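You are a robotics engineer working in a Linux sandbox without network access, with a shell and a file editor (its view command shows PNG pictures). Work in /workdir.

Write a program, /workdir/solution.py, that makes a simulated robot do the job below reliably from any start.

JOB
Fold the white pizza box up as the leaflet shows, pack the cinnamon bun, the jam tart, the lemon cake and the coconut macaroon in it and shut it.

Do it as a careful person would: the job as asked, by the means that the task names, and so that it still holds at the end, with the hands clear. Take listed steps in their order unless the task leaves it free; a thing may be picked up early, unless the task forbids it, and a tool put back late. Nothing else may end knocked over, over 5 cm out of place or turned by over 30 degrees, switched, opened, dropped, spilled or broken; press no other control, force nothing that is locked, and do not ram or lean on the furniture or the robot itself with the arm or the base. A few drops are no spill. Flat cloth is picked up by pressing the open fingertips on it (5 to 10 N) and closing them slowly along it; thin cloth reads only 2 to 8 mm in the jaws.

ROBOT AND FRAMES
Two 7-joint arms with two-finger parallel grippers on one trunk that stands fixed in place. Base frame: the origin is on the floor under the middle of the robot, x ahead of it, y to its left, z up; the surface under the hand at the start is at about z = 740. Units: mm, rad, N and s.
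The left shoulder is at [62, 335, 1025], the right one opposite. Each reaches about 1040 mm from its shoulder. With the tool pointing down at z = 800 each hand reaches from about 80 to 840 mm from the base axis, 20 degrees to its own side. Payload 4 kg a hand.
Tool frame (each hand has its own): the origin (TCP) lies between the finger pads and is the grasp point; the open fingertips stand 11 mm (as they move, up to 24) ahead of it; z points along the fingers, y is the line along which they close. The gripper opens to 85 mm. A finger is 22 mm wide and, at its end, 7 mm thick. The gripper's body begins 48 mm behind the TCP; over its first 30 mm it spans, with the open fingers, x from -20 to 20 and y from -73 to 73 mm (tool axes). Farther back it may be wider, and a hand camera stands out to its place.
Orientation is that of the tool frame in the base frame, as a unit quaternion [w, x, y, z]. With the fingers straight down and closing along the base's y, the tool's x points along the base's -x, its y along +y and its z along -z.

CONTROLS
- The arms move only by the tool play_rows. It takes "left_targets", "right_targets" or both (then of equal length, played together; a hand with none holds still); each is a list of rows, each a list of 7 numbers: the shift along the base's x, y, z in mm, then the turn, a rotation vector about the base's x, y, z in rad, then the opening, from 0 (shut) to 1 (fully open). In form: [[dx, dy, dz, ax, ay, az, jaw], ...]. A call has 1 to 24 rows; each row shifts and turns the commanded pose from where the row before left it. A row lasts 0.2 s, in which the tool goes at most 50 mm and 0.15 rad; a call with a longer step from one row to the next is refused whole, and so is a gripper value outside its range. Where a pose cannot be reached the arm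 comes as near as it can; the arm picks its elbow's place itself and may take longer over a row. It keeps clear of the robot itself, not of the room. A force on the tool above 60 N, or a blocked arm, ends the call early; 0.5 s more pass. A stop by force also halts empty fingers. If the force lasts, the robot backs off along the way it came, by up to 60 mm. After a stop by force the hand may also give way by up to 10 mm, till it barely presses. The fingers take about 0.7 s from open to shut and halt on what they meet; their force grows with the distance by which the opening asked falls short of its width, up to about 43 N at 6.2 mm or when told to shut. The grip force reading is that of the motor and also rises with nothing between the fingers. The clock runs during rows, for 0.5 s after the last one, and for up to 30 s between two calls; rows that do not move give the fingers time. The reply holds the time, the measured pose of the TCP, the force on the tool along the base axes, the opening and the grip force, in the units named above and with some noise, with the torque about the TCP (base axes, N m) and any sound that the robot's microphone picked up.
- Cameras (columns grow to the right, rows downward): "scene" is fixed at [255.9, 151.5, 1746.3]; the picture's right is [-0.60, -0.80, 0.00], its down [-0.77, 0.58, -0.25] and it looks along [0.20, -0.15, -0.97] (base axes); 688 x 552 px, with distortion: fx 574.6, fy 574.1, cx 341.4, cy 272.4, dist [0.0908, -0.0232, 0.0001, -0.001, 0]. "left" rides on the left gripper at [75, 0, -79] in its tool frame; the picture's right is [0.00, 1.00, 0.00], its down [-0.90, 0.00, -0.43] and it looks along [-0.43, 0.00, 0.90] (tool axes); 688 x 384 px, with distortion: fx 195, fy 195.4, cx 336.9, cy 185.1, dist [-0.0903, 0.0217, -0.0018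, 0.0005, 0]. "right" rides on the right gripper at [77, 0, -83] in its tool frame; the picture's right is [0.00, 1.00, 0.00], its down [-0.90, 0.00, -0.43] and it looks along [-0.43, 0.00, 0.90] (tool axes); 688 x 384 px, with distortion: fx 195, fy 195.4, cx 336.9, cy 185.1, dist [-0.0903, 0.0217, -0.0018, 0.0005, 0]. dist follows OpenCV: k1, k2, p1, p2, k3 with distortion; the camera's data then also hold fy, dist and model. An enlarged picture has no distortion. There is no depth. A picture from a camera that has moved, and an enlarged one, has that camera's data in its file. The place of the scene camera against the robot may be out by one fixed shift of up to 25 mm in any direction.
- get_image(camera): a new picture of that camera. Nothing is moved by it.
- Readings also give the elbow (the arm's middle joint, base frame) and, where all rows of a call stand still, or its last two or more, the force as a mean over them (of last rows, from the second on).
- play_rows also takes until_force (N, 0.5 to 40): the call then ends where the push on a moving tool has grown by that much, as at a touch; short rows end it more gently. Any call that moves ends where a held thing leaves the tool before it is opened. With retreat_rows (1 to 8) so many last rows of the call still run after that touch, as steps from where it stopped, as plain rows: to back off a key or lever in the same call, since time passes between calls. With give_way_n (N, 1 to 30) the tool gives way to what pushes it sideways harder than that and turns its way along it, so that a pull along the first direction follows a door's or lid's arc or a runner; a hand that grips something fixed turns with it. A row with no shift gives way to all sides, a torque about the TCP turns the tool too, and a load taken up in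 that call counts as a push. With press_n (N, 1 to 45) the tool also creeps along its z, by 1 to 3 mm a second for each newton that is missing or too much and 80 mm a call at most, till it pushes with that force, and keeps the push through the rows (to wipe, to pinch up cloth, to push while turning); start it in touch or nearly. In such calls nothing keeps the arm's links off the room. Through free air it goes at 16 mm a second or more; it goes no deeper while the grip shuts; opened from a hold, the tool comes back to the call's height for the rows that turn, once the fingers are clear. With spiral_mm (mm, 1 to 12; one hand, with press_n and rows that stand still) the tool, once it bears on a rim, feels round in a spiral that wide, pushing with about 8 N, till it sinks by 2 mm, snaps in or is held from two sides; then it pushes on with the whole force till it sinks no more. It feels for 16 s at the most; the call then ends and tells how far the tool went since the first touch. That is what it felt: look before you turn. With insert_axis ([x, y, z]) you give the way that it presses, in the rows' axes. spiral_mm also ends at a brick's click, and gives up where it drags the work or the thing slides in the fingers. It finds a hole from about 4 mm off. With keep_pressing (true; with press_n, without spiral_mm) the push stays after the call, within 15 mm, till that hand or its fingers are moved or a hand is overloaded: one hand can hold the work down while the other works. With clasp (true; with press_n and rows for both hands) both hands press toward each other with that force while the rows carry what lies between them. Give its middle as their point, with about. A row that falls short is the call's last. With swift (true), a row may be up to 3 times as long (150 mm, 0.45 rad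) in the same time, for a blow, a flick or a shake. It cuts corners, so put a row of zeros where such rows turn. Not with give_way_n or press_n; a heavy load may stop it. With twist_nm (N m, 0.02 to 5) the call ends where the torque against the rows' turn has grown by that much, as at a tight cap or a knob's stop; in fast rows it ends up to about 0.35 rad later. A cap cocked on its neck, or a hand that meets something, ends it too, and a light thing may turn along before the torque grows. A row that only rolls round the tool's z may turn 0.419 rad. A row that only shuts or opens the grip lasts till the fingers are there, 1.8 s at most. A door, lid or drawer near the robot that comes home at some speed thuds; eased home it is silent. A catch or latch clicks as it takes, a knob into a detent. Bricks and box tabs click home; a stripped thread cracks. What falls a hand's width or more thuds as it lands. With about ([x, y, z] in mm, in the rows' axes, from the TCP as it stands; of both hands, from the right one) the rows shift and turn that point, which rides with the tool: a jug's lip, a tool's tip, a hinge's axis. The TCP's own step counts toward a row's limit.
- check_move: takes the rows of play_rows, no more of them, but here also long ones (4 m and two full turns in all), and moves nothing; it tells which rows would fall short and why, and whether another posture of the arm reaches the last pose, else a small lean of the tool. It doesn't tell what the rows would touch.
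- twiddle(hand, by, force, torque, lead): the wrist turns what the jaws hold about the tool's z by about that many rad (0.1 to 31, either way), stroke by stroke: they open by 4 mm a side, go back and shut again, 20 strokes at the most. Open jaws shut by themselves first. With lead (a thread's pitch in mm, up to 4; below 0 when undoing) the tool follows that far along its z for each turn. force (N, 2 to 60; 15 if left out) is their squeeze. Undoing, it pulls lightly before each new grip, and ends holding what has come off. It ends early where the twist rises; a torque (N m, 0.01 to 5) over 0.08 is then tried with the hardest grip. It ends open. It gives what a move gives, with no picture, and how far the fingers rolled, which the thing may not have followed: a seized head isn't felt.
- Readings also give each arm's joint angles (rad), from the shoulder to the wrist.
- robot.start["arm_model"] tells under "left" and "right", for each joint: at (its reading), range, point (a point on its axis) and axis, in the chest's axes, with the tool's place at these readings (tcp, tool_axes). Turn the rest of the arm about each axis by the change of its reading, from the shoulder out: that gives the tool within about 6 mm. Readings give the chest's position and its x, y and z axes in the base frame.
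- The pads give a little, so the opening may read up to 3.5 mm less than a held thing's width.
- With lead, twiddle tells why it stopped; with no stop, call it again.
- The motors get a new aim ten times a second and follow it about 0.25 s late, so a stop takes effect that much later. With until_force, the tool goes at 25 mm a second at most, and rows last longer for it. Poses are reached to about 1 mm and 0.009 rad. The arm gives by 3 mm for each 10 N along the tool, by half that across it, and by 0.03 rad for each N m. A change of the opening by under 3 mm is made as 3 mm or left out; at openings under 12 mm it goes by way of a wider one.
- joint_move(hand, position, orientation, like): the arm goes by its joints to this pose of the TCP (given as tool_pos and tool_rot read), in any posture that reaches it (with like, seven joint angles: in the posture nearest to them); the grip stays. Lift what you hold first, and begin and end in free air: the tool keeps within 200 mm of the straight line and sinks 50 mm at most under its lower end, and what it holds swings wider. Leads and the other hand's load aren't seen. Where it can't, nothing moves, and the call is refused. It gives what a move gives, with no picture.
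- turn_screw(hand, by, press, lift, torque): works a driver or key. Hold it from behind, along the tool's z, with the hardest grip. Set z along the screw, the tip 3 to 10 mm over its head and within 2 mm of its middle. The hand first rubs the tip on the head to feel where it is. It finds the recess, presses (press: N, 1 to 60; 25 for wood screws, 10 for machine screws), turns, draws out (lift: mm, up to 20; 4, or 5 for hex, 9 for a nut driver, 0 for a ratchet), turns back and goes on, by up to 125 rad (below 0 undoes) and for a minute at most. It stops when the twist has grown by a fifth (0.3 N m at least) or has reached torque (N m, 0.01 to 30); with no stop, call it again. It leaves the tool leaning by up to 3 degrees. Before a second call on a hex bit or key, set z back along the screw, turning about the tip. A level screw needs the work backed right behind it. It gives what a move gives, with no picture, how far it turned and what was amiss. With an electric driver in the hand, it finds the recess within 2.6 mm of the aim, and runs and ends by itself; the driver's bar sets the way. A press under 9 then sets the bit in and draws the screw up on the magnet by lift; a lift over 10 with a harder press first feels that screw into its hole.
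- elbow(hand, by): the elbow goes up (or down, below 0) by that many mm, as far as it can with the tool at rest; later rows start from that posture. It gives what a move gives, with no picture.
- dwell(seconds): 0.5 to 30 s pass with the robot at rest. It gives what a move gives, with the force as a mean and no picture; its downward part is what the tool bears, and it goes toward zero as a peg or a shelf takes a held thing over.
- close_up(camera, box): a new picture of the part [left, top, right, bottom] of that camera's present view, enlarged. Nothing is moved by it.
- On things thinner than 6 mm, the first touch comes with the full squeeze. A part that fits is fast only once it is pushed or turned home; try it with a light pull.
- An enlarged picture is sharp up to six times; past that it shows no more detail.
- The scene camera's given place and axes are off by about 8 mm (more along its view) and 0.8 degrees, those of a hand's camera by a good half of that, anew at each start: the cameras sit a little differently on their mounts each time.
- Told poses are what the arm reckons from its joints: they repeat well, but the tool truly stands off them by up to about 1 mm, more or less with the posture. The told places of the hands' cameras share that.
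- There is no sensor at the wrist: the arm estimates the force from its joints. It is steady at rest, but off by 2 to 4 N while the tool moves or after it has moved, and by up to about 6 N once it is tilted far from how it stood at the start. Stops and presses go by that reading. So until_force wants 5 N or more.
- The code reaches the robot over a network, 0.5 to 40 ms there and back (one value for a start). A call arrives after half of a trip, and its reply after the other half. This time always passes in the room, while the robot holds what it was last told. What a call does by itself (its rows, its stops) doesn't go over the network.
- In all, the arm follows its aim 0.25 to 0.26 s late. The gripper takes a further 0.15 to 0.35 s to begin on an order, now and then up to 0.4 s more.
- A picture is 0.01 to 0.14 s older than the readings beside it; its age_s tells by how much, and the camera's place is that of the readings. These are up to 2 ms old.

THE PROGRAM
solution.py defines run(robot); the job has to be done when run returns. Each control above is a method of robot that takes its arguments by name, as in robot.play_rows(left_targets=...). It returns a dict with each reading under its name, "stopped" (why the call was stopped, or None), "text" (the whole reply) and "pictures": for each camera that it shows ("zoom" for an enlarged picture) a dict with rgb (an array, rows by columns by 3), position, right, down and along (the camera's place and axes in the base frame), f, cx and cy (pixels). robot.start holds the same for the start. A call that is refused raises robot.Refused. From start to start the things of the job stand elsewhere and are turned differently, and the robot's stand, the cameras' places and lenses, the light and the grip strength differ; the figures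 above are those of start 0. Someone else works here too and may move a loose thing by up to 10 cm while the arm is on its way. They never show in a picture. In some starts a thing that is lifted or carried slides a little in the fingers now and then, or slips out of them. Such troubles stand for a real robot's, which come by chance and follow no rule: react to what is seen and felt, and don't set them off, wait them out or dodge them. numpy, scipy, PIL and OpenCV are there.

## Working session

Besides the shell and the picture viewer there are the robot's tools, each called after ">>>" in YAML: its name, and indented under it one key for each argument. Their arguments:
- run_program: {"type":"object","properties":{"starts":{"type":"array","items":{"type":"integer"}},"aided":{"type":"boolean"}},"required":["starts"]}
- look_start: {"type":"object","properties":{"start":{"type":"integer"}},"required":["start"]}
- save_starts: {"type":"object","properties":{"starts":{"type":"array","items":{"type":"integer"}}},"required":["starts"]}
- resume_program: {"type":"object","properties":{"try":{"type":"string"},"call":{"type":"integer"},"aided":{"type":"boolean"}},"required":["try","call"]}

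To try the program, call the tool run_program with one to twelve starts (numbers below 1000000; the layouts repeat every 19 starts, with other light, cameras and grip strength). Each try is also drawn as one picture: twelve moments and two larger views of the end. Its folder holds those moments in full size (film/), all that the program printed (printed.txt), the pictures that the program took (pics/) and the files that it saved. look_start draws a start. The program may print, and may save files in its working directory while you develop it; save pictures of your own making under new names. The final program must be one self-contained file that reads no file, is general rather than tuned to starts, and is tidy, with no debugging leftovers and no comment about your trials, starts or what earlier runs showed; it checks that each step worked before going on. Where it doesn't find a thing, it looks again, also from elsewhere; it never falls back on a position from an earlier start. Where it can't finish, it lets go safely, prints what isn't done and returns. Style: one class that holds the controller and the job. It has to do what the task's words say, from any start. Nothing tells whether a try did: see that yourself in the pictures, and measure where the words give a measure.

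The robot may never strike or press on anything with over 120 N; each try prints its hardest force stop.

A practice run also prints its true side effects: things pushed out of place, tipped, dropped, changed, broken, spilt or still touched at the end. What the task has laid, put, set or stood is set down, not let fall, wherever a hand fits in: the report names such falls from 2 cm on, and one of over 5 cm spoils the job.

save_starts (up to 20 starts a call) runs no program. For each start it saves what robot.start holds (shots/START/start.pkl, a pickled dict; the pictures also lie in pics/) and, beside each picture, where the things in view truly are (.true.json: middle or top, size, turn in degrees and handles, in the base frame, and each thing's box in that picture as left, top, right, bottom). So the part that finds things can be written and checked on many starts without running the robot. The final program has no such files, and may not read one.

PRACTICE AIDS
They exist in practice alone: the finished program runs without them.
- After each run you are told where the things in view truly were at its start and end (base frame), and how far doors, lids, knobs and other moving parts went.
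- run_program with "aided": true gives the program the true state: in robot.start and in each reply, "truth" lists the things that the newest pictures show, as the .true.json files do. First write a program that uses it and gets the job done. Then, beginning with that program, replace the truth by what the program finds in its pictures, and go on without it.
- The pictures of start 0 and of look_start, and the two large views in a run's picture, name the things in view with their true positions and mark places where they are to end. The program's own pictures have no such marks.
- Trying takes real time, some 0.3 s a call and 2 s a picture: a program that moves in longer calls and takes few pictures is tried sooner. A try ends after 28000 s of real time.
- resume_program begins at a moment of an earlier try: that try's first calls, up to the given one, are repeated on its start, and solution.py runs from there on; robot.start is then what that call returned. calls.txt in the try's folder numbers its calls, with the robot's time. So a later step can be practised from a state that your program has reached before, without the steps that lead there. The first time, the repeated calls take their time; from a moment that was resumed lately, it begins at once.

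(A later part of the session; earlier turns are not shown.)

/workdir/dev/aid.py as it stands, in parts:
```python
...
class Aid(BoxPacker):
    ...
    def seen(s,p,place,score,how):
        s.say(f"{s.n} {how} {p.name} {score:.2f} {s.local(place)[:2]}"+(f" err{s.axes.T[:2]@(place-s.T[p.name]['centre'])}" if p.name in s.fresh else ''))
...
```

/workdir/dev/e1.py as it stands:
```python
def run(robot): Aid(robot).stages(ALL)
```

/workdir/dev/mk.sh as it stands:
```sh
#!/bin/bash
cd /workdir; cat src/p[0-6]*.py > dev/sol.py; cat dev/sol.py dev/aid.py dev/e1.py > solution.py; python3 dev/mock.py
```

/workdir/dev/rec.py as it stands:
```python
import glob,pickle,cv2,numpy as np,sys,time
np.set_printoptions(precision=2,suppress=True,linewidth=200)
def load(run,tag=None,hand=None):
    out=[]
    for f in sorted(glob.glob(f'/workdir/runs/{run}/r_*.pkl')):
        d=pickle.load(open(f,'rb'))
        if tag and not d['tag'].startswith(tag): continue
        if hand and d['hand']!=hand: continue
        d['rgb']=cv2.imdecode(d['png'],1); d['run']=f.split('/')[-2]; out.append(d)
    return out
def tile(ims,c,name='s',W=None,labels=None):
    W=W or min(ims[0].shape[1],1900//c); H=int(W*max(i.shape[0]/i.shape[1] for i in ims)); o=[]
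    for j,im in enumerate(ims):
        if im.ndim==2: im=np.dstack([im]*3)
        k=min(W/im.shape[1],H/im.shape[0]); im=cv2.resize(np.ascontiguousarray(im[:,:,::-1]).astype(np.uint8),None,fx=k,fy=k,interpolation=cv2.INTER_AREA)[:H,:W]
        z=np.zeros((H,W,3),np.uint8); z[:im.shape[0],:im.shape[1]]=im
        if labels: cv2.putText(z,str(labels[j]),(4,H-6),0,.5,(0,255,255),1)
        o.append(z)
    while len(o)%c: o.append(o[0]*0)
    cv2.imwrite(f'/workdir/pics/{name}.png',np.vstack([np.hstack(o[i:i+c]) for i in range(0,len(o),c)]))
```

```bash
cd /workdir && cat dev/aid.py; cat dev/front.py | head -40; cat dev/lg.py | head -30; sed -n 45,91p src/p4_look.py
```

```text
# ================= dev aid
import pickle, time, traceback
np.set_printoptions(precision=1,suppress=True,linewidth=200)
TN={'front':'front wall','top':'wall top','inner':'inner wall','back':'back wall','lid':'lid','flap':'lid flap'}
SH={'front':'FW','top':'WT','inner':'IW','back':'BW','lid':'LID','flap':'FL'}
for sd,w in((1,'right'),(-1,'left')):
    for k,n,h in(('side','side','S'),('front ear','front ear','FE'),('back ear','back ear','BE'),('wing','lid wing','W')):
        TN[k,sd]=w+' '+n; SH[k,sd]='nf'[sd<0]+h
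def wrapped(a): return (a+180)%360-180
class Aid(BoxPacker):
    def __init__(s,robot):
        s.n=0; s.T={}; s.f=open('log.txt','w'); s.t0=time.time(); s.pre={}; s.k=0
        if 'left_tool_pos' not in robot.start: robot.start.update(robot.dwell(seconds=.5))
        super().__init__(robot); s.note(robot.start)
    def note(s,r):
        if not(s.n and r.get('pictures') and s.pictured): s.fresh=set()
        s.pictured=bool(r.get('pictures'))
        for t in r.get('truth',[]): s.T[t['name']]=t; s.fresh.add(t['name'])
    def call(s,name,**k):
        s.n+=1
        try: r=super().call(name,**k)
        except Exception as e: s.say('   !! refused',name,str(e)[:200]); raise
        s.note(r)
        ex=[l for l in r['text'].split('\n') if not l.startswith(('left_','right_','chest','time_s','stops so far')) and 'of its own' not in l and 'joints allow' not in l and l!='taken']
        if ex: s.say('   !',s.n,name,[f.name for f in traceback.extract_stack()[-6:-1] if f.name not in('play','move','wrap')],str(ex)[:260])
        return r
    def say(s,*a): print(*a,file=s.f,flush=True)
    def tname(s,k): return 'white pizza box '+TN[k if s.fore=='left' or isinstance(k,str) else (k[0],-k[1])]
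    def tang(s,fresh=False): return {k:s.T[s.tname(k)]['now'] for k in TN if s.tname(k) in (s.fresh if fresh else s.T)}
    def tbox(s):
        b=s.T['white pizza box']; A={**s.angles,**s.tang()}; F=folded(A); m=1 if s.fore=='left' else -1
        P=[(0,0)];Q=[b['centre'][:2]]
        for k in s.tang(True):
            R,t=F[k]; pn=PANELS[k]
            if k in('front','back',('side',1),('side',-1),'lid','flap','top','inner') and (pn.parent=='floor' or pn.parent in s.tang(True)):
                P.append((R@[*pn.hinge,1.5]+t)[:2]*[m,1]); Q.append(s.T[s.tname(k)]['pivot'][:2])
        P=np.array(P)@[1,1j];Q=np.array(Q)@[1,1j]
        z=((Q-Q.mean())*np.conj(P-P.mean())).sum()+3300*np.exp(1j*np.radians(b['yaw'])); z/=abs(z); c=Q.mean()-z*P.mean()
        return np.array([c.real,c.imag,np.degrees(np.angle(z))%360])
    def log(s,m,hs=None):
        o=f"{s.n} {m} "
        for h in (SHOULDER if hs is None else hs):
            o+=f"{h[0]}{s.tip(h)} P{s.push(h).round().astype(int)}"+(f" w{s.state[h+'_opening']:.1f}/{s.state[h+'_finger_force']:.1f} " if s.state[h+'_opening']>.2 else ' ')
        if 'white pizza box' in s.T:
            b=s.tbox(); A=s.tang(True); d=s.axes.T@[*(b-s.box)[:2],0]; tl=s.T['white pizza box']['tilt']
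            o+=f"box({d[0]:.1f},{d[1]:.1f},{wrapped(b[2]-s.box[2]):.1f}{f' tilt{tl}' if tl else ''}) "
            ch={k:v for k,v in A.items() if abs(v-s.pre.get(k,0))>1.4}; s.pre.update(ch)
            o+=' '.join(f'{SH[k]}{v:.0f}' for k,v in ch.items())
        s.say(o)
    def view_of(s,hand,pic,tools):
        s.k+=1; tag='/'.join(f.name for f in traceback.extract_stack()[-8:-2] if f.name not in('run','stages','<listcomp>','<module>','wrap'))
        d={k:v for k,v in pic.items() if k!='rgb'}; d['png']=cv2.imencode('.png',pic['rgb'])[1]
        d.update(hand=hand,tag=tag,n=s.n,fore=s.fore,tools={h:tuple(v) for h,v in tools.items()},box=None if s.box is None else s.box.copy(),angles=dict(s.angles),mount={h:v.copy() for h,v in s.mount.items()})
        if 'white pizza box' in s.T: d.update(tbox=s.tbox(),tang=s.tang(),fresh=list(s.tang(True)),T={k:v for k,v in s.T.items() if not k.startswith('white pizza box ')})
        d['self']=s.snapshot(('room',))
        pickle.dump(d,open(f'r_{s.n:03d}_{hand[0]}.pkl','wb'))
        return dict(super().view_of(hand,pic,tools),n=s.n)
    def settle(s,views,creases=(),states=()):
        t=time.process_time(); b0=s.box; pickle.dump(([v['n'] for v in views],creases,states),open(f'q_{s.n:03d}.pkl','wb'))
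        ok=super().settle(views,creases,states); who=[f.name for f in traceback.extract_stack()[-5:-1] if f.name not in('look','inspect')][-1]
        o=f"{s.n} see {who} {'' if ok else 'NOT-OK '}{s.share(views):.2f} mv{np.linalg.norm((s.box-b0)[:2]):.0f} "+' '.join(f'{SH[k]}={s.angles[k]:.0f}' for k in creases)
        if 'white pizza box' in s.T:
            b=s.tbox(); d=s.axes.T@[*(s.box-b)[:2],0]; dy=wrapped(s.box[2]-b[2]); A=s.tang(True)
            if 'top' in A and 'inner' in A: a_,b_=('top','inner') if 'top' in creases else ('inner','top'); A[a_]+=A[b_]-s.angles[b_]; A[b_]=s.angles[b_]
            o+=f" err({d[0]:.1f},{d[1]:.1f},{dy:.1f}) "+' '.join(f'{SH[k]}{s.angles[k]-v:+.0f}' for k,v in A.items() if abs(s.angles[k]-v)>(1.5 if k in creases else 4))
            bad=np.linalg.norm(d)>4 or abs(dy)>1.5 or any(abs(s.angles[k]-A[k])>7 for k in creases if k in A) or not ok
            if bad: o+=' BAD'
            if bad and s.cheat and 'white pizza box' in s.fresh:
                s.box=s.box+(b-s.box)*[1,1,0]-[0,0,dy]; s.angles=dict(s.angles); s.angles.update(A); ok=True
        s.say(o); return ok
    cheat=False
    def seen(s,p,place,score,how):
        s.say(f"{s.n} {how} {p.name} {score:.2f} {s.local(place)[:2]}"+(f" err{s.axes.T[:2]@(place-s.T[p.name]['centre'])}" if p.name in s.fresh else ''))
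    def snapshot(s,skip=()):
        d={k:v for k,v in s.__dict__.items() if k not in('robot','f','state','t0')+skip}
        d['aim']={h:tuple(a) for h,a in s.aim.items()}; d['pastries']={p.name:v for p,v in s.pastries.items()}; return d
    def adopt(s,d):
        s.__dict__.update(d); s.aim={h:Pose(*v) for h,v in s.aim.items()}; s.pastries={p:s.pastries[p.name] for p in PASTRIES if p.name in s.pastries}
    def restore(s,run,n):
        import glob
        s.adopt(pickle.load(open(sorted(f for f in glob.glob(f'/workdir/runs/{run}/s_*.pkl') if 'survey' not in f)[0],'rb')))
        s.adopt(pickle.load(open(glob.glob(f'/workdir/runs/{run}/r_{n:03d}_*.pkl')[0],'rb'))['self'])
    def stages(s,names,res=None):
        import glob
        if s.state['time_s']>0.01 and res:
            s.adopt(pickle.load(open(glob.glob(f'/workdir/runs/{res}/s_{names[0]}.pkl')[0],'rb')))
        try:
            for n in names:
                pickle.dump(s.snapshot(),open(f's_{n}.pkl','wb'))
                s.say(f'== {n} call {s.n} t {s.state["time_s"]}'); getattr(s,n)()
        except Exception as e:
            s.say('FAILED',repr(e) if isinstance(e,JobFailed) else traceback.format_exc())
        s.say('real',round(time.time()-s.t0),'sim',s.state['time_s'])
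class Truth(Aid):
    cheat=True
ALL=['survey','fold_sides','fold_ears','fold_front','fold_back','fold_lid','pack_all','shut']
import glob,re,sys
for f in sorted(sum([glob.glob(f'/workdir/runs/{a}/log.txt') for a in sys.argv[1:]],[])):
    t=open(f).read()
    if '== fold_front' not in t: continue
    t=t.split('== fold_front')[1].split('== ')[0]; A={'WT':0,'IW':0,'FW':0}; o=''; n=0
    for l in t.split('\n'):
        if ' see ' in l: continue
        for k,v in re.findall(r' (WT|IW|FW)(-?\d+)',l): A[k]=int(v)
        w=l.split()
        if len(w)>1 and w[1] in('scoop','hoist','over','down','hook','deep','squeezed','cage'):
            if w[1]=='over': o=re.sub(r' ov\S+$','',o)
            o+=f" {w[1][:2]}{A['WT']}/{A['IW']}"
        if len(w)>1 and w[1]=='press': o+=' p' if n==0 else 'p'; n+=1
        if 'click' in l: o+='!'
    print(f.split('/')[3].replace('_start',':'),o)
import sys,glob,re
a=sys.argv[1:]; runs=sorted(glob.glob('/workdir/runs/*')); n=runs[-1].split('/')[-1][:3]
if a and a[0].startswith('@'): n=a.pop(0)[1:]
pat=a[0] if a else '.'
for d in glob.glob(f'/workdir/runs/{n}'+('' if 'start' in n else '*')):
    print('#####',d.split('/')[-1]); on=len(a)<2
    for l in open(d+'/log.txt'):
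        if l.startswith('==') and len(a)>1: on=bool(re.search(a[1],l))
        if on and re.search(pat,l): print(re.sub(r'\[ +','[',re.sub(' +',' ',l.rstrip())).replace('. ',' ').replace(' ]',']'))
    def scan(self, views, name, expected):
        """Sets a crease to the angle that fits the views best."""
        merits = {}
        pitch = 1.0 if name in ('back', 'lid') else 2.0
        for angle in np.arange(-50 if 'ear' in name[0] else 0, max(expected, 55) + 14, pitch):
            self.angles[name] = angle
            merits[angle] = self.merit(views) - np.sqrt(2 * abs(angle - expected) + 8)
        self.angles[name] = max(merits, key=merits.get)

    def settle(self, views, creases=(), states=()):
        """Fits the box to the views, in each likely state, from where it was and from wherever else it may be."""
        box, angles = self.box, self.angles
        fits = []
        for state in states or [angles]:
            self.angles = state
            self.search(views, box[:2] - 128, box[:2] + 132, box[2] + np.arange(-36, 37, 3))
            moved = np.linalg.norm((self.box - box) * (1, 1, 3)) > 6
            for doubt, start in [(0, box)] + [(8, self.box)] * int(moved):
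                self.box, self.angles = start, dict(state)
                self.fit(views, creases, spans=(7, 4))
                for name in creases:
                    self.scan(views, name, state[name])
                self.fit(views, creases, spans=(4, 3))
                fits.append((self.merit(views) - doubt, self.box, self.angles))
        _, self.box, self.angles = max(fits, key=lambda fit: fit[0])
        if self.share(views) > 0.45:
            return True
        self.box, self.angles = box, angles
        return False

    def look(self, hand, *creases, states=()):
        """Measures anew where the box is and how the named creases stand, if need be from higher up."""
        away = 50 if hand == self.aft else -50
        for shift in ((0, 0), (70, away), (-140, 0), None):
            if self.settle([self.picture(each) for each in SHOULDER if each in (hand, self.holder)], creases, states):
                return
            if shift:
                self.move(hand, self.risen(hand, 240), self.pose(hand, (*self.tip(hand)[:2] + shift, 240), down(FAR)))
        raise JobFailed('the box is not to be seen')

    def inspect(self, hand, y, camera, *creases, height=130, states=()):
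        """Looks at the box from above its middle line, and pins it anew if it has moved under the holding hand."""
        self.move(hand, self.risen(hand, height - 40), self.pose(hand, (0, y, height), down(camera)))
        self.look(hand, *creases, states=states)
        if self.holder:
            self.hold(self.holder, self.held_at)
```

```bash
cd /workdir && cp solution.py dev/final_077.py && bash dev/mk.sh | tail -3
```

```text
real 35 sim 912.9000000000017 681 164
```

>>> run_program:
  starts: [1016,1010,1015,1007]
  aided: true

```text
start 1016: the program ran to its end; ended at 909 s after 514 calls; force stops 0; side effects: none; picture: runs/078_start1016/film.png
truly, at the start (base frame, mm): white pizza box middle [399.0, -257.0, 741.0], turned 161.0 degrees; cinnamon bun middle [447.0, 43.0, 759.0], turned 69.0 degrees; white pizza box inside top [399.0, -259.0, 743.0], turned 161.0 degrees; jam tart middle [477.0, 122.0, 759.0], turned 149.0 degrees; lemon cake middle [368.0, 74.0, 760.0], turned -131.0 degrees; coconut macaroon middle [399.0, 152.0, 761.0], turned -51.0 degrees; white pizza box left side middle [495.0, -290.0, 741.0], turned to -0.0 degrees (shut 90.0, open 0.0); white pizza box left back ear middle [460.0, -390.0, 741.0], turned to 0.0 degrees (shut 90.0, open 0.0); small cake board middle [423.0, 98.0, 744.0], turned -111.0 degrees; white pizza box back wall middle [364.0, -357.0, 741.0], turned to -0.0 degrees (shut 90.0, open 0.0); white pizza box left front ear middle [530.0, -189.0, 741.0], turned to -0.0 degrees (shut 90.0, open 0.0); white pizza box left lid wing middle [416.0, -486.0, 741.0], turned to 0.0 degrees (shut 90.0, open 0.0); white pizza box front wall middle [434.0, -157.0, 741.0], turned to -0.0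 degrees (shut 90.0, open 0.0); white pizza box lid middle [331.0, -453.0, 741.0], turned to 0.0 degrees (shut 90.0, open 0.0); white pizza box right side middle [304.0, -224.0, 741.0], turned to -0.0 degrees (shut 90.0, open 0.0); white pizza box wall top middle [443.0, -130.0, 741.0], turned to -0.0 degrees (shut 90.0, open 0.0)
truly, at the end (base frame, mm): white pizza box middle [470.0, -220.0, 741.0], turned -179.0 degrees; cinnamon bun middle [497.0, -249.0, 753.0], turned 69.0 degrees; white pizza box inside top [470.0, -222.0, 743.0], turned -179.0 degrees; jam tart middle [442.0, -195.0, 753.0], turned 150.0 degrees; lemon cake middle [442.0, -251.0, 754.0], turned -131.0 degrees; coconut macaroon middle [497.0, -192.0, 755.0], turned -51.0 degrees; white pizza box right back ear middle [422.0, -299.0, 766.0], turned to 90.2 degrees (shut 90.0, open 0.0); white pizza box back wall middle [471.0, -302.0, 766.0], turned to 87.5 degrees (shut 90.0, open 0.0); white pizza box left back ear middle [520.0, -297.0, 766.0], turned to 90.1 degrees (shut 90.0, open 0.0); white pizza box lid middle [470.0, -227.0, 790.0], turned to 92.8 degrees (shut 90.0, open 0.0); white pizza box right lid wing middle [399.0, -225.0, 771.0], turned to 93.8 degrees (shut 90.0, open 0.0); white pizza box right side middle [393.0, -221.0, 766.0], turned to 90.0 degrees (shut 90.0, open 0.0); white pizza box left lid wing middle [539.0, -223.0, 771.0], turned to 97.5 degrees (shut 90.0, open 0.0); white pizza box left side middle [546.0, -218.0, 766.0], turned to 90.3 degrees (shut 90.0, open 0.0); white pizza box wall top middle [468.0, -141.0, 791.0], turned to 88.3 degrees (shut 90.0, open 0.0); white pizza box lid flap middle [468.0, -150.0, 770.0], turned to 86.9 degrees (shut 90.0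, open 0.0)
truly, parts that move: white pizza box left side turns from 90 (shut) to 0 (open) degrees: -0 at the start, -0 to 159.6 on the way, 90.3 at the end; white pizza box left back ear turns from 90 (shut) to 0 (open) degrees: 0 at the start, -74.3 to 163.1 on the way, 90.1 at the end; white pizza box back wall turns from 90 (shut) to 0 (open) degrees: -0 at the start, -0.7 to 90.5 on the way, 87.5 at the end; white pizza box left front ear turns from 90 (shut) to 0 (open) degrees: -0 at the start, -74.3 to 147.1 on the way, 89.6 at the end; white pizza box left lid wing turns from 90 (shut) to 0 (open) degrees: 0 at the start, 0 to 167.7 on the way, 97.5 at the end; white pizza box front wall turns from 90 (shut) to 0 (open) degrees: -0 at the start, -0 to 91.7 on the way, 89.4 at the end; white pizza box lid turns from 90 (shut) to 0 (open) degrees: 0 at the start, -1.5 to 92.8 on the way, 92.8 at the end; white pizza box right side turns from 90 (shut) to 0 (open) degrees: -0 at the start, -0 to 159.4 on the way, 90 at the end

start 1010: the program ran to its end; ended at 972 s after 539 calls; force stops 0; side effects: none; picture: runs/078_start1010/film.png
truly, at the start (base frame, mm): white pizza box middle [499.0, -277.0, 741.0], turned 177.0 degrees; cinnamon bun middle [423.0, 219.0, 759.0], turned -113.0 degrees; white pizza box inside top [499.0, -279.0, 743.0], turned 177.0 degrees; jam tart middle [391.0, 142.0, 759.0], turned -33.0 degrees; lemon cake middle [501.0, 187.0, 760.0], turned 47.0 degrees; coconut macaroon middle [468.0, 109.0, 761.0], turned 127.0 degrees; white pizza box front wall middle [505.0, -171.0, 742.0], turned to 0.0 degrees (shut 90.0, open 0.0); white pizza box wall top middle [506.0, -144.0, 742.0], turned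 to -0.0 degrees (shut 90.0, open 0.0); white pizza box inner wall middle [508.0, -116.0, 742.0], turned to -0.0 degrees (shut 90.0, open 0.0); white pizza box right front ear middle [404.0, -165.0, 742.0], turned to 0.0 degrees (shut 90.0, open 0.0); white pizza box right side middle [398.0, -272.0, 741.0], turned to 0.0 degrees (shut 90.0, open 0.0); white pizza box left front ear middle [606.0, -176.0, 741.0], turned to -0.0 degrees (shut 90.0, open 0.0); white pizza box left side middle [600.0, -283.0, 741.0], turned to -0.0 degrees (shut 90.0, open 0.0); pizza box leaflet middle [730.0, -207.0, 873.0], turned -94.0 degrees; white pizza box back wall middle [493.0, -384.0, 742.0], turned to 0.3 degrees (shut 90.0, open 0.0); white pizza box right back ear middle [392.0, -378.0, 741.0], turned to 0.0 degrees (shut 90.0, open 0.0)
truly, at the end (base frame, mm): white pizza box middle [374.0, -260.0, 741.0], turned -164.0 degrees; cinnamon bun middle [408.0, -282.0, 753.0], turned -112.0 degrees; white pizza box inside top [374.0, -261.0, 743.0], turned -164.0 degrees; jam tart middle [339.0, -243.0, 753.0], turned -33.0 degrees; lemon cake middle [355.0, -296.0, 754.0], turned 46.0 degrees; coconut macaroon middle [394.0, -226.0, 755.0], turned 128.0 degrees; white pizza box back wall middle [396.0, -339.0, 766.0], turned to 87.8 degrees (shut 90.0, open 0.0); white pizza box right back ear middle [348.0, -347.0, 766.0], turned to 91.9 degrees (shut 90.0, open 0.0); white pizza box left back ear middle [441.0, -321.0, 765.0], turned to 92.4 degrees (shut 90.0, open 0.0); white pizza box lid middle [376.0, -266.0, 788.0], turned to 94.2 degrees (shut 90.0, open 0.0); white pizza box right lid wing middle [308.0, -283.0, 769.0], turned to 96.4 degrees (shut 90.0, open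 0.0); white pizza box right side middle [301.0, -280.0, 766.0], turned to 90.4 degrees (shut 90.0, open 0.0); white pizza box left lid wing middle [442.0, -245.0, 769.0], turned to 97.4 degrees (shut 90.0, open 0.0); white pizza box left side middle [447.0, -239.0, 766.0], turned to 91.4 degrees (shut 90.0, open 0.0); white pizza box wall top middle [353.0, -184.0, 791.0], turned to 84.6 degrees (shut 90.0, open 0.0); white pizza box lid flap middle [355.0, -192.0, 765.0], turned to 85.5 degrees (shut 90.0, open 0.0)
truly, parts that move: white pizza box front wall turns from 90 (shut) to 0 (open) degrees: 0 at the start, 0 to 91.1 on the way, 89.4 at the end; white pizza box wall top turns from 90 (shut) to 0 (open) degrees: -0 at the start, -0 to 98.7 on the way, 84.6 at the end; white pizza box inner wall turns from 90 (shut) to 0 (open) degrees: -0 at the start, -2.5 to 108.9 on the way, 94.5 at the end; white pizza box right front ear turns from 90 (shut) to 0 (open) degrees: 0 at the start, -72.7 to 146.3 on the way, 89.6 at the end; white pizza box right side turns from 90 (shut) to 0 (open) degrees: 0 at the start, 0 to 159 on the way, 90.4 at the end; white pizza box left front ear turns from 90 (shut) to 0 (open) degrees: -0 at the start, -71.6 to 151.2 on the way, 89.6 at the end; white pizza box left side turns from 90 (shut) to 0 (open) degrees: -0 at the start, -0 to 158.7 on the way, 91.4 at the end; white pizza box back wall turns from 90 (shut) to 0 (open) degrees: 0.3 at the start, -0.4 to 90.6 on the way, 87.8 at the end

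start 1015: the program ran to its end; ended at 914 s after 509 calls; force stops 0; side effects: none; picture: runs/078_start1015/film.png
truly, at the start (base frame, mm): white pizza box middle [619.0, -272.0, 741.0], turned 158.0 degrees; cinnamon bun middle [530.0, 26.0, 759.0], turned 48.0 degrees; white pizza box inside top [619.0, -274.0, 743.0], turned 158.0 degrees; jam tart middle [587.0, 88.0, 759.0], turned 128.0 degrees; lemon cake middle [468.0, 82.0, 760.0], turned -152.0 degrees; coconut macaroon middle [524.0, 144.0, 761.0], turned -72.0 degrees; white pizza box right back ear middle [487.0, -333.0, 741.0], turned to 0.0 degrees (shut 90.0, open 0.0); white pizza box back wall middle [580.0, -371.0, 741.0], turned to -0.0 degrees (shut 90.0, open 0.0); small cake board middle [527.0, 85.0, 744.0], turned -132.0 degrees; white pizza box right side middle [525.0, -235.0, 741.0], turned to -0.0 degrees (shut 90.0, open 0.0); white pizza box right lid wing middle [457.0, -434.0, 741.0], turned to 0.0 degrees (shut 90.0, open 0.0); white pizza box lid middle [543.0, -465.0, 741.0], turned to 0.0 degrees (shut 90.0, open 0.0); white pizza box left back ear middle [674.0, -408.0, 741.0], turned to 0.0 degrees (shut 90.0, open 0.0); white pizza box left side middle [714.0, -309.0, 741.0], turned to -0.0 degrees (shut 90.0, open 0.0); white pizza box left lid wing middle [626.0, -501.0, 741.0], turned to 0.0 degrees (shut 90.0, open 0.0); white pizza box right front ear middle [565.0, -135.0, 741.0], turned to -0.0 degrees (shut 90.0, open 0.0)
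truly, at the end (base frame, mm): white pizza box middle [507.0, -142.0, 741.0], turned -171.0 degrees; cinnamon bun middle [538.0, -168.0, 753.0], turned 48.0 degrees; white pizza box inside top [508.0, -144.0, 743.0], turned -171.0 degrees; jam tart middle [475.0, -122.0, 753.0], turned 129.0 degrees; lemon cake middle [485.0, -176.0, 754.0], turned -152.0 degrees; coconut macaroon middle [530.0, -113.0, 755.0], turned -72.0 degrees; white pizza box right back ear middle [471.0, -227.0, 766.0], turned to 90.6 degrees (shut 90.0, open 0.0); white pizza box back wall middle [521.0, -224.0, 766.0], turned to 87.5 degrees (shut 90.0, open 0.0); white pizza box left back ear middle [568.0, -211.0, 766.0], turned to 91.0 degrees (shut 90.0, open 0.0); white pizza box right lid wing middle [439.0, -157.0, 773.0], turned to 96.1 degrees (shut 90.0, open 0.0); white pizza box right side middle [432.0, -155.0, 766.0], turned to 89.3 degrees (shut 90.0, open 0.0); white pizza box lid middle [509.0, -150.0, 792.0], turned to 91.3 degrees (shut 90.0, open 0.0)
truly, parts that move: white pizza box right back ear turns from 90 (shut) to 0 (open) degrees: 0 at the start, -27.9 to 158.6 on the way, 90.6 at the end; white pizza box back wall turns from 90 (shut) to 0 (open) degrees: -0 at the start, -1.6 to 90.6 on the way, 87.5 at the end; white pizza box right side turns from 90 (shut) to 0 (open) degrees: -0 at the start, -0 to 146.8 on the way, 89.3 at the end; white pizza box right lid wing turns from 90 (shut) to 0 (open) degrees: 0 at the start, 0 to 165.5 on the way, 96.1 at the end; white pizza box lid turns from 90 (shut) to 0 (open) degrees: 0 at the start, -1.4 to 91.3 on the way, 91.3 at the end; white pizza box left back ear turns from 90 (shut) to 0 (open) degrees: 0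 at the start, -72.1 to 165 on the way, 91 at the end; white pizza box left side turns from 90 (shut) to 0 (open) degrees: -0 at the start, -0 to 158.9 on the way, 90 at the end; white pizza box left lid wing turns from 90 (shut) to 0 (open) degrees: 0 at the start, 0 to 165.1 on the way, 96.5 at the end

start 1007: the program ran to its end; ended at 942 s after 530 calls; force stops 0; side effects: none; picture: runs/078_start1007/film.png
truly, at the start (base frame, mm): white pizza box middle [530.0, -80.0, 741.0], turned 164.0 degrees; cinnamon bun middle [423.0, 157.0, 759.0], turned 9.0 degrees; white pizza box inside top [529.0, -82.0, 743.0], turned 164.0 degrees; jam tart middle [506.0, 170.0, 759.0], turned 89.0 degrees; lemon cake middle [410.0, 240.0, 760.0], turned 169.0 degrees; coconut macaroon middle [492.0, 253.0, 761.0], turned -111.0 degrees; small cake board middle [458.0, 205.0, 744.0], turned -171.0 degrees; white pizza box right side middle [432.0, -53.0, 741.0], turned to -0.0 degrees (shut 90.0, open 0.0); white pizza box right back ear middle [404.0, -155.0, 741.0], turned to 0.0 degrees (shut 90.0, open 0.0); white pizza box right front ear middle [462.0, 50.0, 741.0], turned to -0.0 degrees (shut 90.0, open 0.0); white pizza box back wall middle [501.0, -183.0, 741.0], turned to -0.0 degrees (shut 90.0, open 0.0); white pizza box front wall middle [558.0, 22.0, 741.0], turned to -0.0 degrees (shut 90.0, open 0.0); white pizza box inner wall middle [573.0, 75.0, 741.0], turned to 0.0 degrees (shut 90.0, open 0.0); white pizza box wall top middle [566.0, 49.0, 741.0], turned to -0.0 degrees (shut 90.0, open 0.0); white pizza box right lid wing middle [385.0, -258.0, 741.0], turned to 0.0 degrees (shut 90.0, open 0.0); white pizza box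 lid middle [473.0, -280.0, 741.0], turned to 0.0 degrees (shut 90.0, open 0.0)
truly, at the end (base frame, mm): white pizza box middle [519.0, -103.0, 741.0], turned -180.0 degrees; cinnamon bun middle [546.0, -132.0, 753.0], turned 9.0 degrees; white pizza box inside top [519.0, -105.0, 743.0], turned -180.0 degrees; jam tart middle [492.0, -78.0, 753.0], turned 91.0 degrees; lemon cake middle [490.0, -131.0, 754.0], turned 170.0 degrees; coconut macaroon middle [548.0, -76.0, 755.0], turned -112.0 degrees; small cake board middle [458.0, 205.0, 744.0], turned -171.0 degrees; white pizza box right back ear middle [471.0, -180.0, 766.0], turned to 92.5 degrees (shut 90.0, open 0.0); white pizza box back wall middle [520.0, -185.0, 766.0], turned to 87.7 degrees (shut 90.0, open 0.0); white pizza box left back ear middle [568.0, -179.0, 766.0], turned to 92.9 degrees (shut 90.0, open 0.0)
truly, parts that move: white pizza box right side turns from 90 (shut) to 0 (open) degrees: -0 at the start, -0 to 152.2 on the way, 89.7 at the end; white pizza box right back ear turns from 90 (shut) to 0 (open) degrees: 0 at the start, -49.2 to 170.5 on the way, 92.5 at the end; white pizza box right front ear turns from 90 (shut) to 0 (open) degrees: -0 at the start, -49.2 to 155.4 on the way, 89.6 at the end; white pizza box back wall turns from 90 (shut) to 0 (open) degrees: -0 at the start, -1.1 to 90.7 on the way, 87.7 at the end; white pizza box front wall turns from 90 (shut) to 0 (open) degrees: -0 at the start, -0 to 116.9 on the way, 89.4 at the end; white pizza box inner wall turns from 90 (shut) to 0 (open) degrees: 0 at the start, -0.8 to 133 on the way, 86 at the end; white pizza box wall top turns from 90 (shut) to 0 (open) degrees: -0 at the start, -1.1 to 95 on the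 way, 93.1 at the end; white pizza box right lid wing turns from 90 (shut) to 0 (open) degrees: 0 at the start, 0 to 163.4 on the way, 95.5 at the end
```

```bash
cd /workdir && cp dev/final_077.py solution.py && python3 dev/front.py '078*'; python3 dev/lg.py @078_start1007 . fold_front | cut -c1-220; python3 dev/lg.py @078_start1010 . fold_front | sed -n '/hook/,$p' | cut -c1-220
```

```text
078:1007  sc14/40 ho-1/-1 ov22/19 do25/15 ho5/15 de4/88 sq11/101 ca3/121 ca3/121 ho6/73 de28/131 sq54/123 ca57/123 pp!pp
078:1010  sc20/32 ho1/-2 ov68/17 do98/19 ho56/8 de99/58 sq93/68 ca70/109! pp
078:1015  sc22/32 ho3/-3 ov52/9 do75/6 ho43/6 de98/59 sq93/68 ca76/95 ca70/109 p!pp
078:1016  sc19/32 ho1/-1 ov53/10 do76/6 ho44/8 de98/58 sq94/66 ca72/109 p!pp
##### 078_start1007
== fold_front call 169 t 316.8
172 see take_end 0.77 mv1 err(0.2,0.8,0.2)
176 push l[1.3 -150.1 2.4] P[0 12 -6] w67.9/7.8 r[-0.1 29.2 6.7] P[0 -2 -33] box(-0.2,-0.5,-0.2) fS84 fFE84
 |-1 r46 N12 T-6 |-0 r46 N10 T0 |5 r45 N10 T1 |11 r45 N12 T2 |16 r45 N11 T3 |21 r45 N11 T4 |27 r45 N11 T5 |37 r45 N10 T5 |48 r46 N11 T6 |60 r46 N11 T5
188 see lift_edge 0.79 mv1 err(1.0,-0.4,-0.1)
190 scoop l[1.1 -141 15.8] P[2 -5 0] w2.8/27.4 box(-1.1,-0.0,0.1) FW6 WT14 IW40
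191 hoist l[1.7 -79.8 72] P[-2 3 11] w2.8/28.0 box(-0.5,-0.2,0.3 tilt2) FW90 WT-1 IW-1 BW2 nFE90 fFE90
199 see raise_front 0.76 mv1 FW=50 IW=10 err(0.1,0.8,0.1)
201 up l[2 -89.4 59] P[-2 4 0] box(-0.1,-0.9,-0.1) WT8 IW14 BW0
202 over l[1.6 -68 55.1] P[-1 8 -7] box(-0.1,-0.5,-0.1) FW105 WT22 IW19 nS71 nFE152 fS70 fFE150
203 down l[1.2 -69.8 48.1] P[-1 5 -20] box(-0.1,-0.4,-0.1) FW110 WT25 IW15 nS64 nFE154 fS64 fFE154
208 see crease_inner NOT-OK 0.39 mv0 FW=52 WT=54 err(0.1,0.4,0.1) FW-14 WT+44 nS+16 fS+7 fFE-7 BAD
211 see crease_inner 0.46 mv0 FW=51 WT=53 err(0.3,0.5,0.3) FW-15 WT+43 nS+16 fS+7 fFE-7 BAD
214 hook l[1.7 -68.5 72.1] P[0 0 -17] w49.3/17.4 box(-0.5,-0.4,-0.1) FW89 WT5 nS70 nFE93 fS76 fFE92
215 roll l[0.8 -59.5 62.5] P[-4 -1 -26] w50.4/26.1 box(-0.6,-0.4,-0.1) WT13 IW35 nFE96
216 roll l[0.4 -62.4 48.2] P[-4 -2 -23] w48.3/26.7 box(-0.6,-0.4,-0.1) FW86 WT4 IW82 nS74 nFE102 fFE90
217 roll l[0.6 -63.7 47.5] P[-5 -3 -31] w48.3/26.9 box(-0.9,-0.3,-0.4) FW85 WT5 nFE100 fFE88
218 deep l[-0.6 -62.4 35.3] P[-4 -6 -29] w47.9/27.6 box(-0.9,-0.3,-0.4) WT4 IW88 nS76 nFE102 fS78 fFE90
221 squeezed l[-0.5 -71.6 24.7] P[0 -6 -14] w47.6/31.7 box(-1.0,-0.5,-0.3) FW76 WT11 IW101 nS85 nFE91 fS84 fFE87
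223 cage l[-28.7 -73.2 13.2] P[-18 -5 -1] w47.2/26.7 box(-18.4,-4.3,-6.9) FW79 WT3 IW121 nS90 nFE89 fS90 fFE89
225 cage l[-29.5 -72.7 16.9] P[-13 -9 10] w46.9/26.5 box(-19.1,-3.8,-7.3 tilt1)
228 see hold NOT-OK 0.14 mv0 err(36.4,10.9,3.5) FW+12 IW+57 nBE+8 BAD
230 see hold 0.79 mv39 err(-0.9,1.2,0.1) FW+12 IW+57 nBE+7
233 hold r[-0.2 27.1 9.5] P[1 0 -27] box(0.7,-1.5,0.8 tilt3) WT-1 IW123 BW3 nBE95
237 see fold_front 0.72 mv2 FW=59 err(0.9,1.4,0.2) FW-8 IW+24 nBE+7 BAD
241 hook l[2.3 -69.9 61.8] P[1 0 3] w45.5/0.0 box(-0.7,-1.3,-0.2) FW90 WT6 IW73 BW0 nS88 fFE91
242 roll l[2.1 -64.2 45.8] P[0 1 1] w43.0/0.4 box(-0.8,-1.2,-0.3) WT9 IW82
243 roll l[1.7 -70.3 31.2] P[-1 3 -3] w26.2/3.3 box(-0.8,-1.0,-0.3) WT16 IW122
 ! 244 play_rows ['stages', 'fold_front', 'roll_inner'] ['stopped in row 4 (left hand): the held thing left the tool; the commanded pose is now the measured one']
247 roll l[1.3 -73.4 28.6] P[-5 2 -5] w19.2/5.4 box(-1.5,-0.3,-0.3) WT19 IW133
248 deep l[-1.9 -73.6 20.5] P[-4 1 -10] w19.2/6.4 box(-1.5,-0.3,-0.3) WT28 IW131
251 squeezed l[-2.1 -77.8 15] P[1 -1 -3] w10.8/10.7 box(-1.4,-0.4,-0.2) WT54 IW123
253 cage l[-43.6 -78 11.8] P[0 -3 0] w9.4/14.1 box(-1.4,-0.4,-0.2) WT57 nS89
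256 press l[-45.4 -79.8 11.5] P[2 1 -1] w9.1/13.2 r[42.9 -81.7 57.4] P[-1 -5 -22] box(-4.1,-1.5,0.7) WT60 IW119
257 press l[-45.3 -80 11.4] P[1 2 -1] w9.1/13.8 r[43.2 -81.9 57.1] P[-1 -7 -32] box(-3.9,-1.6,0.6 tilt1) WT62 IW118
 ! 258 play_rows ['run', 'stages', 'fold_front', 'press_tabs'] ['heard: click, click']
258 press l[-45.4 -80.1 11.4] P[1 3 -1] w9.4/13.9 r[43.3 -81.3 55] P[-2 -9 -38] box(-3.8,-1.6,0.5) WT81 IW100
259 press l[-45.2 -80.3 10.1] P[0 3 -4] w9.4/14.5 r[43 -81.4 53.7] P[-3 -11 -42] box(-3.5,-1.8,0.3) WT93 IW88
265 see fold_front 0.82 mv4 err(0.3,0.7,0.1) nBE+7
236 hook l[-2.4 -69.4 61.9] P[1 3 0] w46.5/0.6 box(0.2,-0.2,0.1) WT56 IW8
237 roll l[-2.3 -63.1 45.8] P[0 3 -1] w43.5/0.3 box(0.2,-0.1,0.1) FW90 WT74 IW11
238 roll l[-3 -68.4 32] P[-1 2 -4] w29.1/2.7 box(0.1,-0.2,0.0) WT99 IW30
239 roll l[-3.2 -72.3 28.2] P[0 2 -8] w21.3/4.5 box(0.1,-0.0,0.1) IW51
240 deep l[-3.5 -72 19.5] P[-1 2 -15] w21.9/8.3 box(0.1,-0.0,0.1) IW58
243 squeezed l[-3.5 -73.6 19.5] P[0 -2 -14] w20.1/36.0 box(0.2,-0.2,0.1) WT93 IW68
245 cage l[-43.9 -78 14.8] P[-5 1 -7] w10.5/17.2 box(-0.1,-0.4,-0.3) WT70 IW109
 ! 248 play_rows ['run', 'stages', 'fold_front', 'press_tabs'] ['heard: click, click']
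248 press l[-46.5 -77.9 13.8] P[-1 -1 -4] w9.6/14.1 r[45.2 -79.1 54.7] P[1 -1 -11] box(-3.1,0.3,-0.1) WT81 IW100
249 press l[-46.6 -78 13.7] P[-1 0 -4] w9.6/14.1 r[45.4 -77.9 53.2] P[1 -2 -21] box(-3.1,0.3,-0.1)
255 see fold_front 0.74 mv4 err(-1.0,-0.1,0.1)
259 slid [434.4 -150.3 181.9] [374.4 -260.3 195] l[78.9 31.2 19.7] P[1 1 -2] w9.6/28.1 box(64.9,108.7,13.1) WT85 IW96
262 see slide_box 0.86 mv1 err(-0.4,-0.0,0.1)
```

```bash
cd /workdir && awk '{printf "%s:%s:%s ",$1,$2,substr($4,1,1)} END{print ""}' runs/077_start1016/calls.txt | cut -d' ' -f170-; ls runs/077_start1016/pics/*.png | xargs -n1 basename | tail -42 | tr '\n' ' '
```

```text
170:310.5:p 171:310.9:g 172:311.2:g 173:313.1:p 174:315.3:p 175:316.0:p 176:316.7:p 177:317.6:p 178:318.5:p 179:319.5:p 180:320.4:p 181:321.3:p 182:322.2:p 183:323.4:p 184:324.5:p 185:325.6:p 186:326.9:p 187:327.2:g 188:327.6:g 189:330.3:p 190:334.0:p 191:337.7:p 192:342.2:d 193:343.9:p 194:344.9:p 195:347.6:p 196:349.1:p 197:350.7:p 198:351.1:g 199:351.4:g 200:354.6:p 201:358.0:p 202:359.7:p 203:362.4:p 204:367.9:d 205:371.2:p 206:372.1:p 207:372.4:g 208:372.8:g 209:376.5:p 210:376.8:g 211:377.1:g 212:380.0:p 213:380.3:g 214:380.6:g 215:384.5:p 216:384.8:g 217:385.1:g 218:390.3:p 219:392.4:p 220:394.7:p 221:397.1:p 222:399.2:p 223:400.5:p 224:401.9:p 225:403.0:p 226:404.1:p 227:405.2:p 228:408.8:p 229:410.4:p 230:412.0:p 231:415.0:p 232:417.0:p 233:418.9:p 234:423.1:p 235:424.6:d 236:425.3:p 237:426.5:p 238:427.4:p 239:428.3:p 240:429.4:p 241:430.6:p 242:431.7:p 243:432.7:p 244:436.2:d 245:438.7:p 246:440.4:p 247:442.1:p 248:442.5:g 249:444.2:p 250:445.6:p 251:446.3:p 252:448.6:p 253:450.5:p 254:450.8:g 255:451.1:g 256:458.8:p 257:460.9:p 258:462.7:p 259:464.6:p 260:467.0:p 261:468.3:p 262:469.7:p 263:470.8:p 264:471.9:p 265:473.0:p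 266:481.2:p 267:487.1:p 268:494.0:p 269:500.0:p 270:505.9:p 271:507.4:p 272:507.7:g 273:508.0:g 274:514.5:p 275:516.6:p 276:518.4:p 277:520.8:p 278:522.7:p 279:524.0:p 280:525.4:p 281:526.5:p 282:527.6:p 283:528.7:p 284:531.2:p 285:532.9:p 286:534.0:p 287:535.5:d 288:536.5:p 289:538.4:p 290:541.3:p 291:542.4:p 292:543.3:p 293:544.3:p 294:547.8:d 295:550.3:p 296:552.0:p 297:553.7:p 298:554.0:g 299:558.1:p 300:558.4:g 301:562.5:p 302:563.8:p 303:564.6:p 304:566.3:p 305:568.1:p 306:568.4:g 307:568.8:g 308:574.9:p 309:577.0:p 310:578.7:p 311:581.1:p 312:583.1:p 313:584.4:p 314:585.7:p 315:586.8:p 316:588.0:p 317:589.1:p 318:591.6:p 319:593.5:p 320:595.5:p 321:598.4:p 322:599.7:p 323:600.8:p 324:604.3:d 325:606.9:p 326:608.5:p 327:610.1:p 328:611.8:p 329:612.1:g 330:616.2:p 331:616.6:g 332:620.8:p 333:622.2:p 334:622.9:p 335:624.6:p 336:625.9:p 337:626.2:g 338:626.6:g 339:631.3:p 340:633.3:p 
160_left.png 161_right.png 164_left.png 165_right.png 172_left.png 173_right.png 177_right.png 183_left.png 184_right.png 191_left.png 192_right.png 194_left.png 195_right.png 202_left.png 203_right.png 206_left.png 207_right.png 223_left.png 224_right.png 235_left.png 236_right.png 245_left.png 246_right.png 248_left.png 249_right.png 251_left.png 252_right.png 254_left.png 255_right.png 289_right.png 295_left.png 296_right.png 315_left.png 316_right.png 343_right.png 345_right.png 351_left.png 352_right.png 376_right.png 378_right.png 384_left.png 385_right.png 
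```

```bash
cd /workdir && python3 -c "
import sys,glob,cv2
sys.path.insert(0,'dev')
from rec import tile
ims=[];lb=[]
for n in ['206_left','235_left','245_left','248_left','254_left','295_left']:
    im=cv2.imread(f'runs/077_start1016/pics/{n}.png'); ims.append(im[:,:,::-1]); lb.append(n)
tile(ims,3,'f1016',labels=lb)
"
cat > dev/sides.py <<'E'
import glob,re,sys
for f in sorted(sum([glob.glob(f'/workdir/runs/{a}/log.txt') for a in sys.argv[1:]],[])):
    t=open(f).read()
    if '== fold_front' not in t or '== fold_sides' not in t: continue
    A={}; o=''; seen=set()
    for l in t.split('\n'):
        if l.startswith('== fold_ears'): o+=f" sides {A.get('nS')}/{A.get('fS')}"
        if l.startswith('== fold_back'): break
        if ' see ' in l: continue
        for k,v in re.findall(r' (WT|IW|FW|nS|fS|nFE|fFE)(-?\d+)',l): A[k]=int(v)
        w=l.split()
        if len(w)>1 and w[1] in('scoop','hoist','up','over','down') and w[1] not in seen:
            seen.add(w[1]); o+=f" | {w[1]} {A.get('nS')}/{A.get('fS')}"+(f" E{A.get('nFE')}/{A.get('fFE')}" if w[1]=='scoop' else '')+(f" FW{A.get('FW')}" if w[1] in('down',) else '')
    print(f.split('/')[3].replace('_start',':'),o)
E
python3 dev/sides.py '06[5-9]*' '07*'
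```

```text
072:18  sides 148/90 | scoop 92/92 E88/90 | hoist 92/92 | up 92/92 | over 92/90 | down 92/90 FW85
072:45  sides 143/90 | scoop 85/88 E87/86 | hoist 85/88 | up 85/88 | over 85/88 | down 90/90 FW88
072:72  sides 90/143 | scoop 91/85 E87/84 | hoist 91/85 | up 91/84 | over 91/84 | down 91/90 FW88
072:76  sides 90/148 | scoop 90/92 E86/88 | hoist 90/92 | up 90/92 | over 90/90 | down 90/90 FW85
072:78  sides 90/147 | scoop 90/85 E85/84 | hoist 90/85 | up 88/85 | over 88/85 | down 90/90 FW88
072:84  sides 83/148 | scoop 82/90 E87/85 | hoist 82/90 | up 82/88 | over 82/88 | down 91/90 FW91
072:88  sides 90/148 | scoop 90/90 E86/88 | hoist 90/90 | up 90/90 | over 90/90 | down 90/90 FW83
072:94  sides 150/90 | scoop 92/92 E88/87 | hoist 92/90 | up 92/90 | over 92/90 | down 92/90 FW85
078:1007  sides 87/147 | scoop 86/84 E88/84 | hoist 86/84 | up 86/84 | over 71/70 | down 64/64 FW110
078:1010  sides 90/148 | scoop 88/92 E85/88 | hoist 88/92 | up 88/92 | over 88/92 | down 90/92 FW88
078:1015  sides 85/147 | scoop 85/91 E88/88 | hoist 85/91 | up 85/91 | over 85/91 | down 85/91 FW92
078:1016  sides 151/90 | scoop 90/86 E88/86 | hoist 90/86 | up 90/86 | over 90/86 | down 90/86 FW92
```

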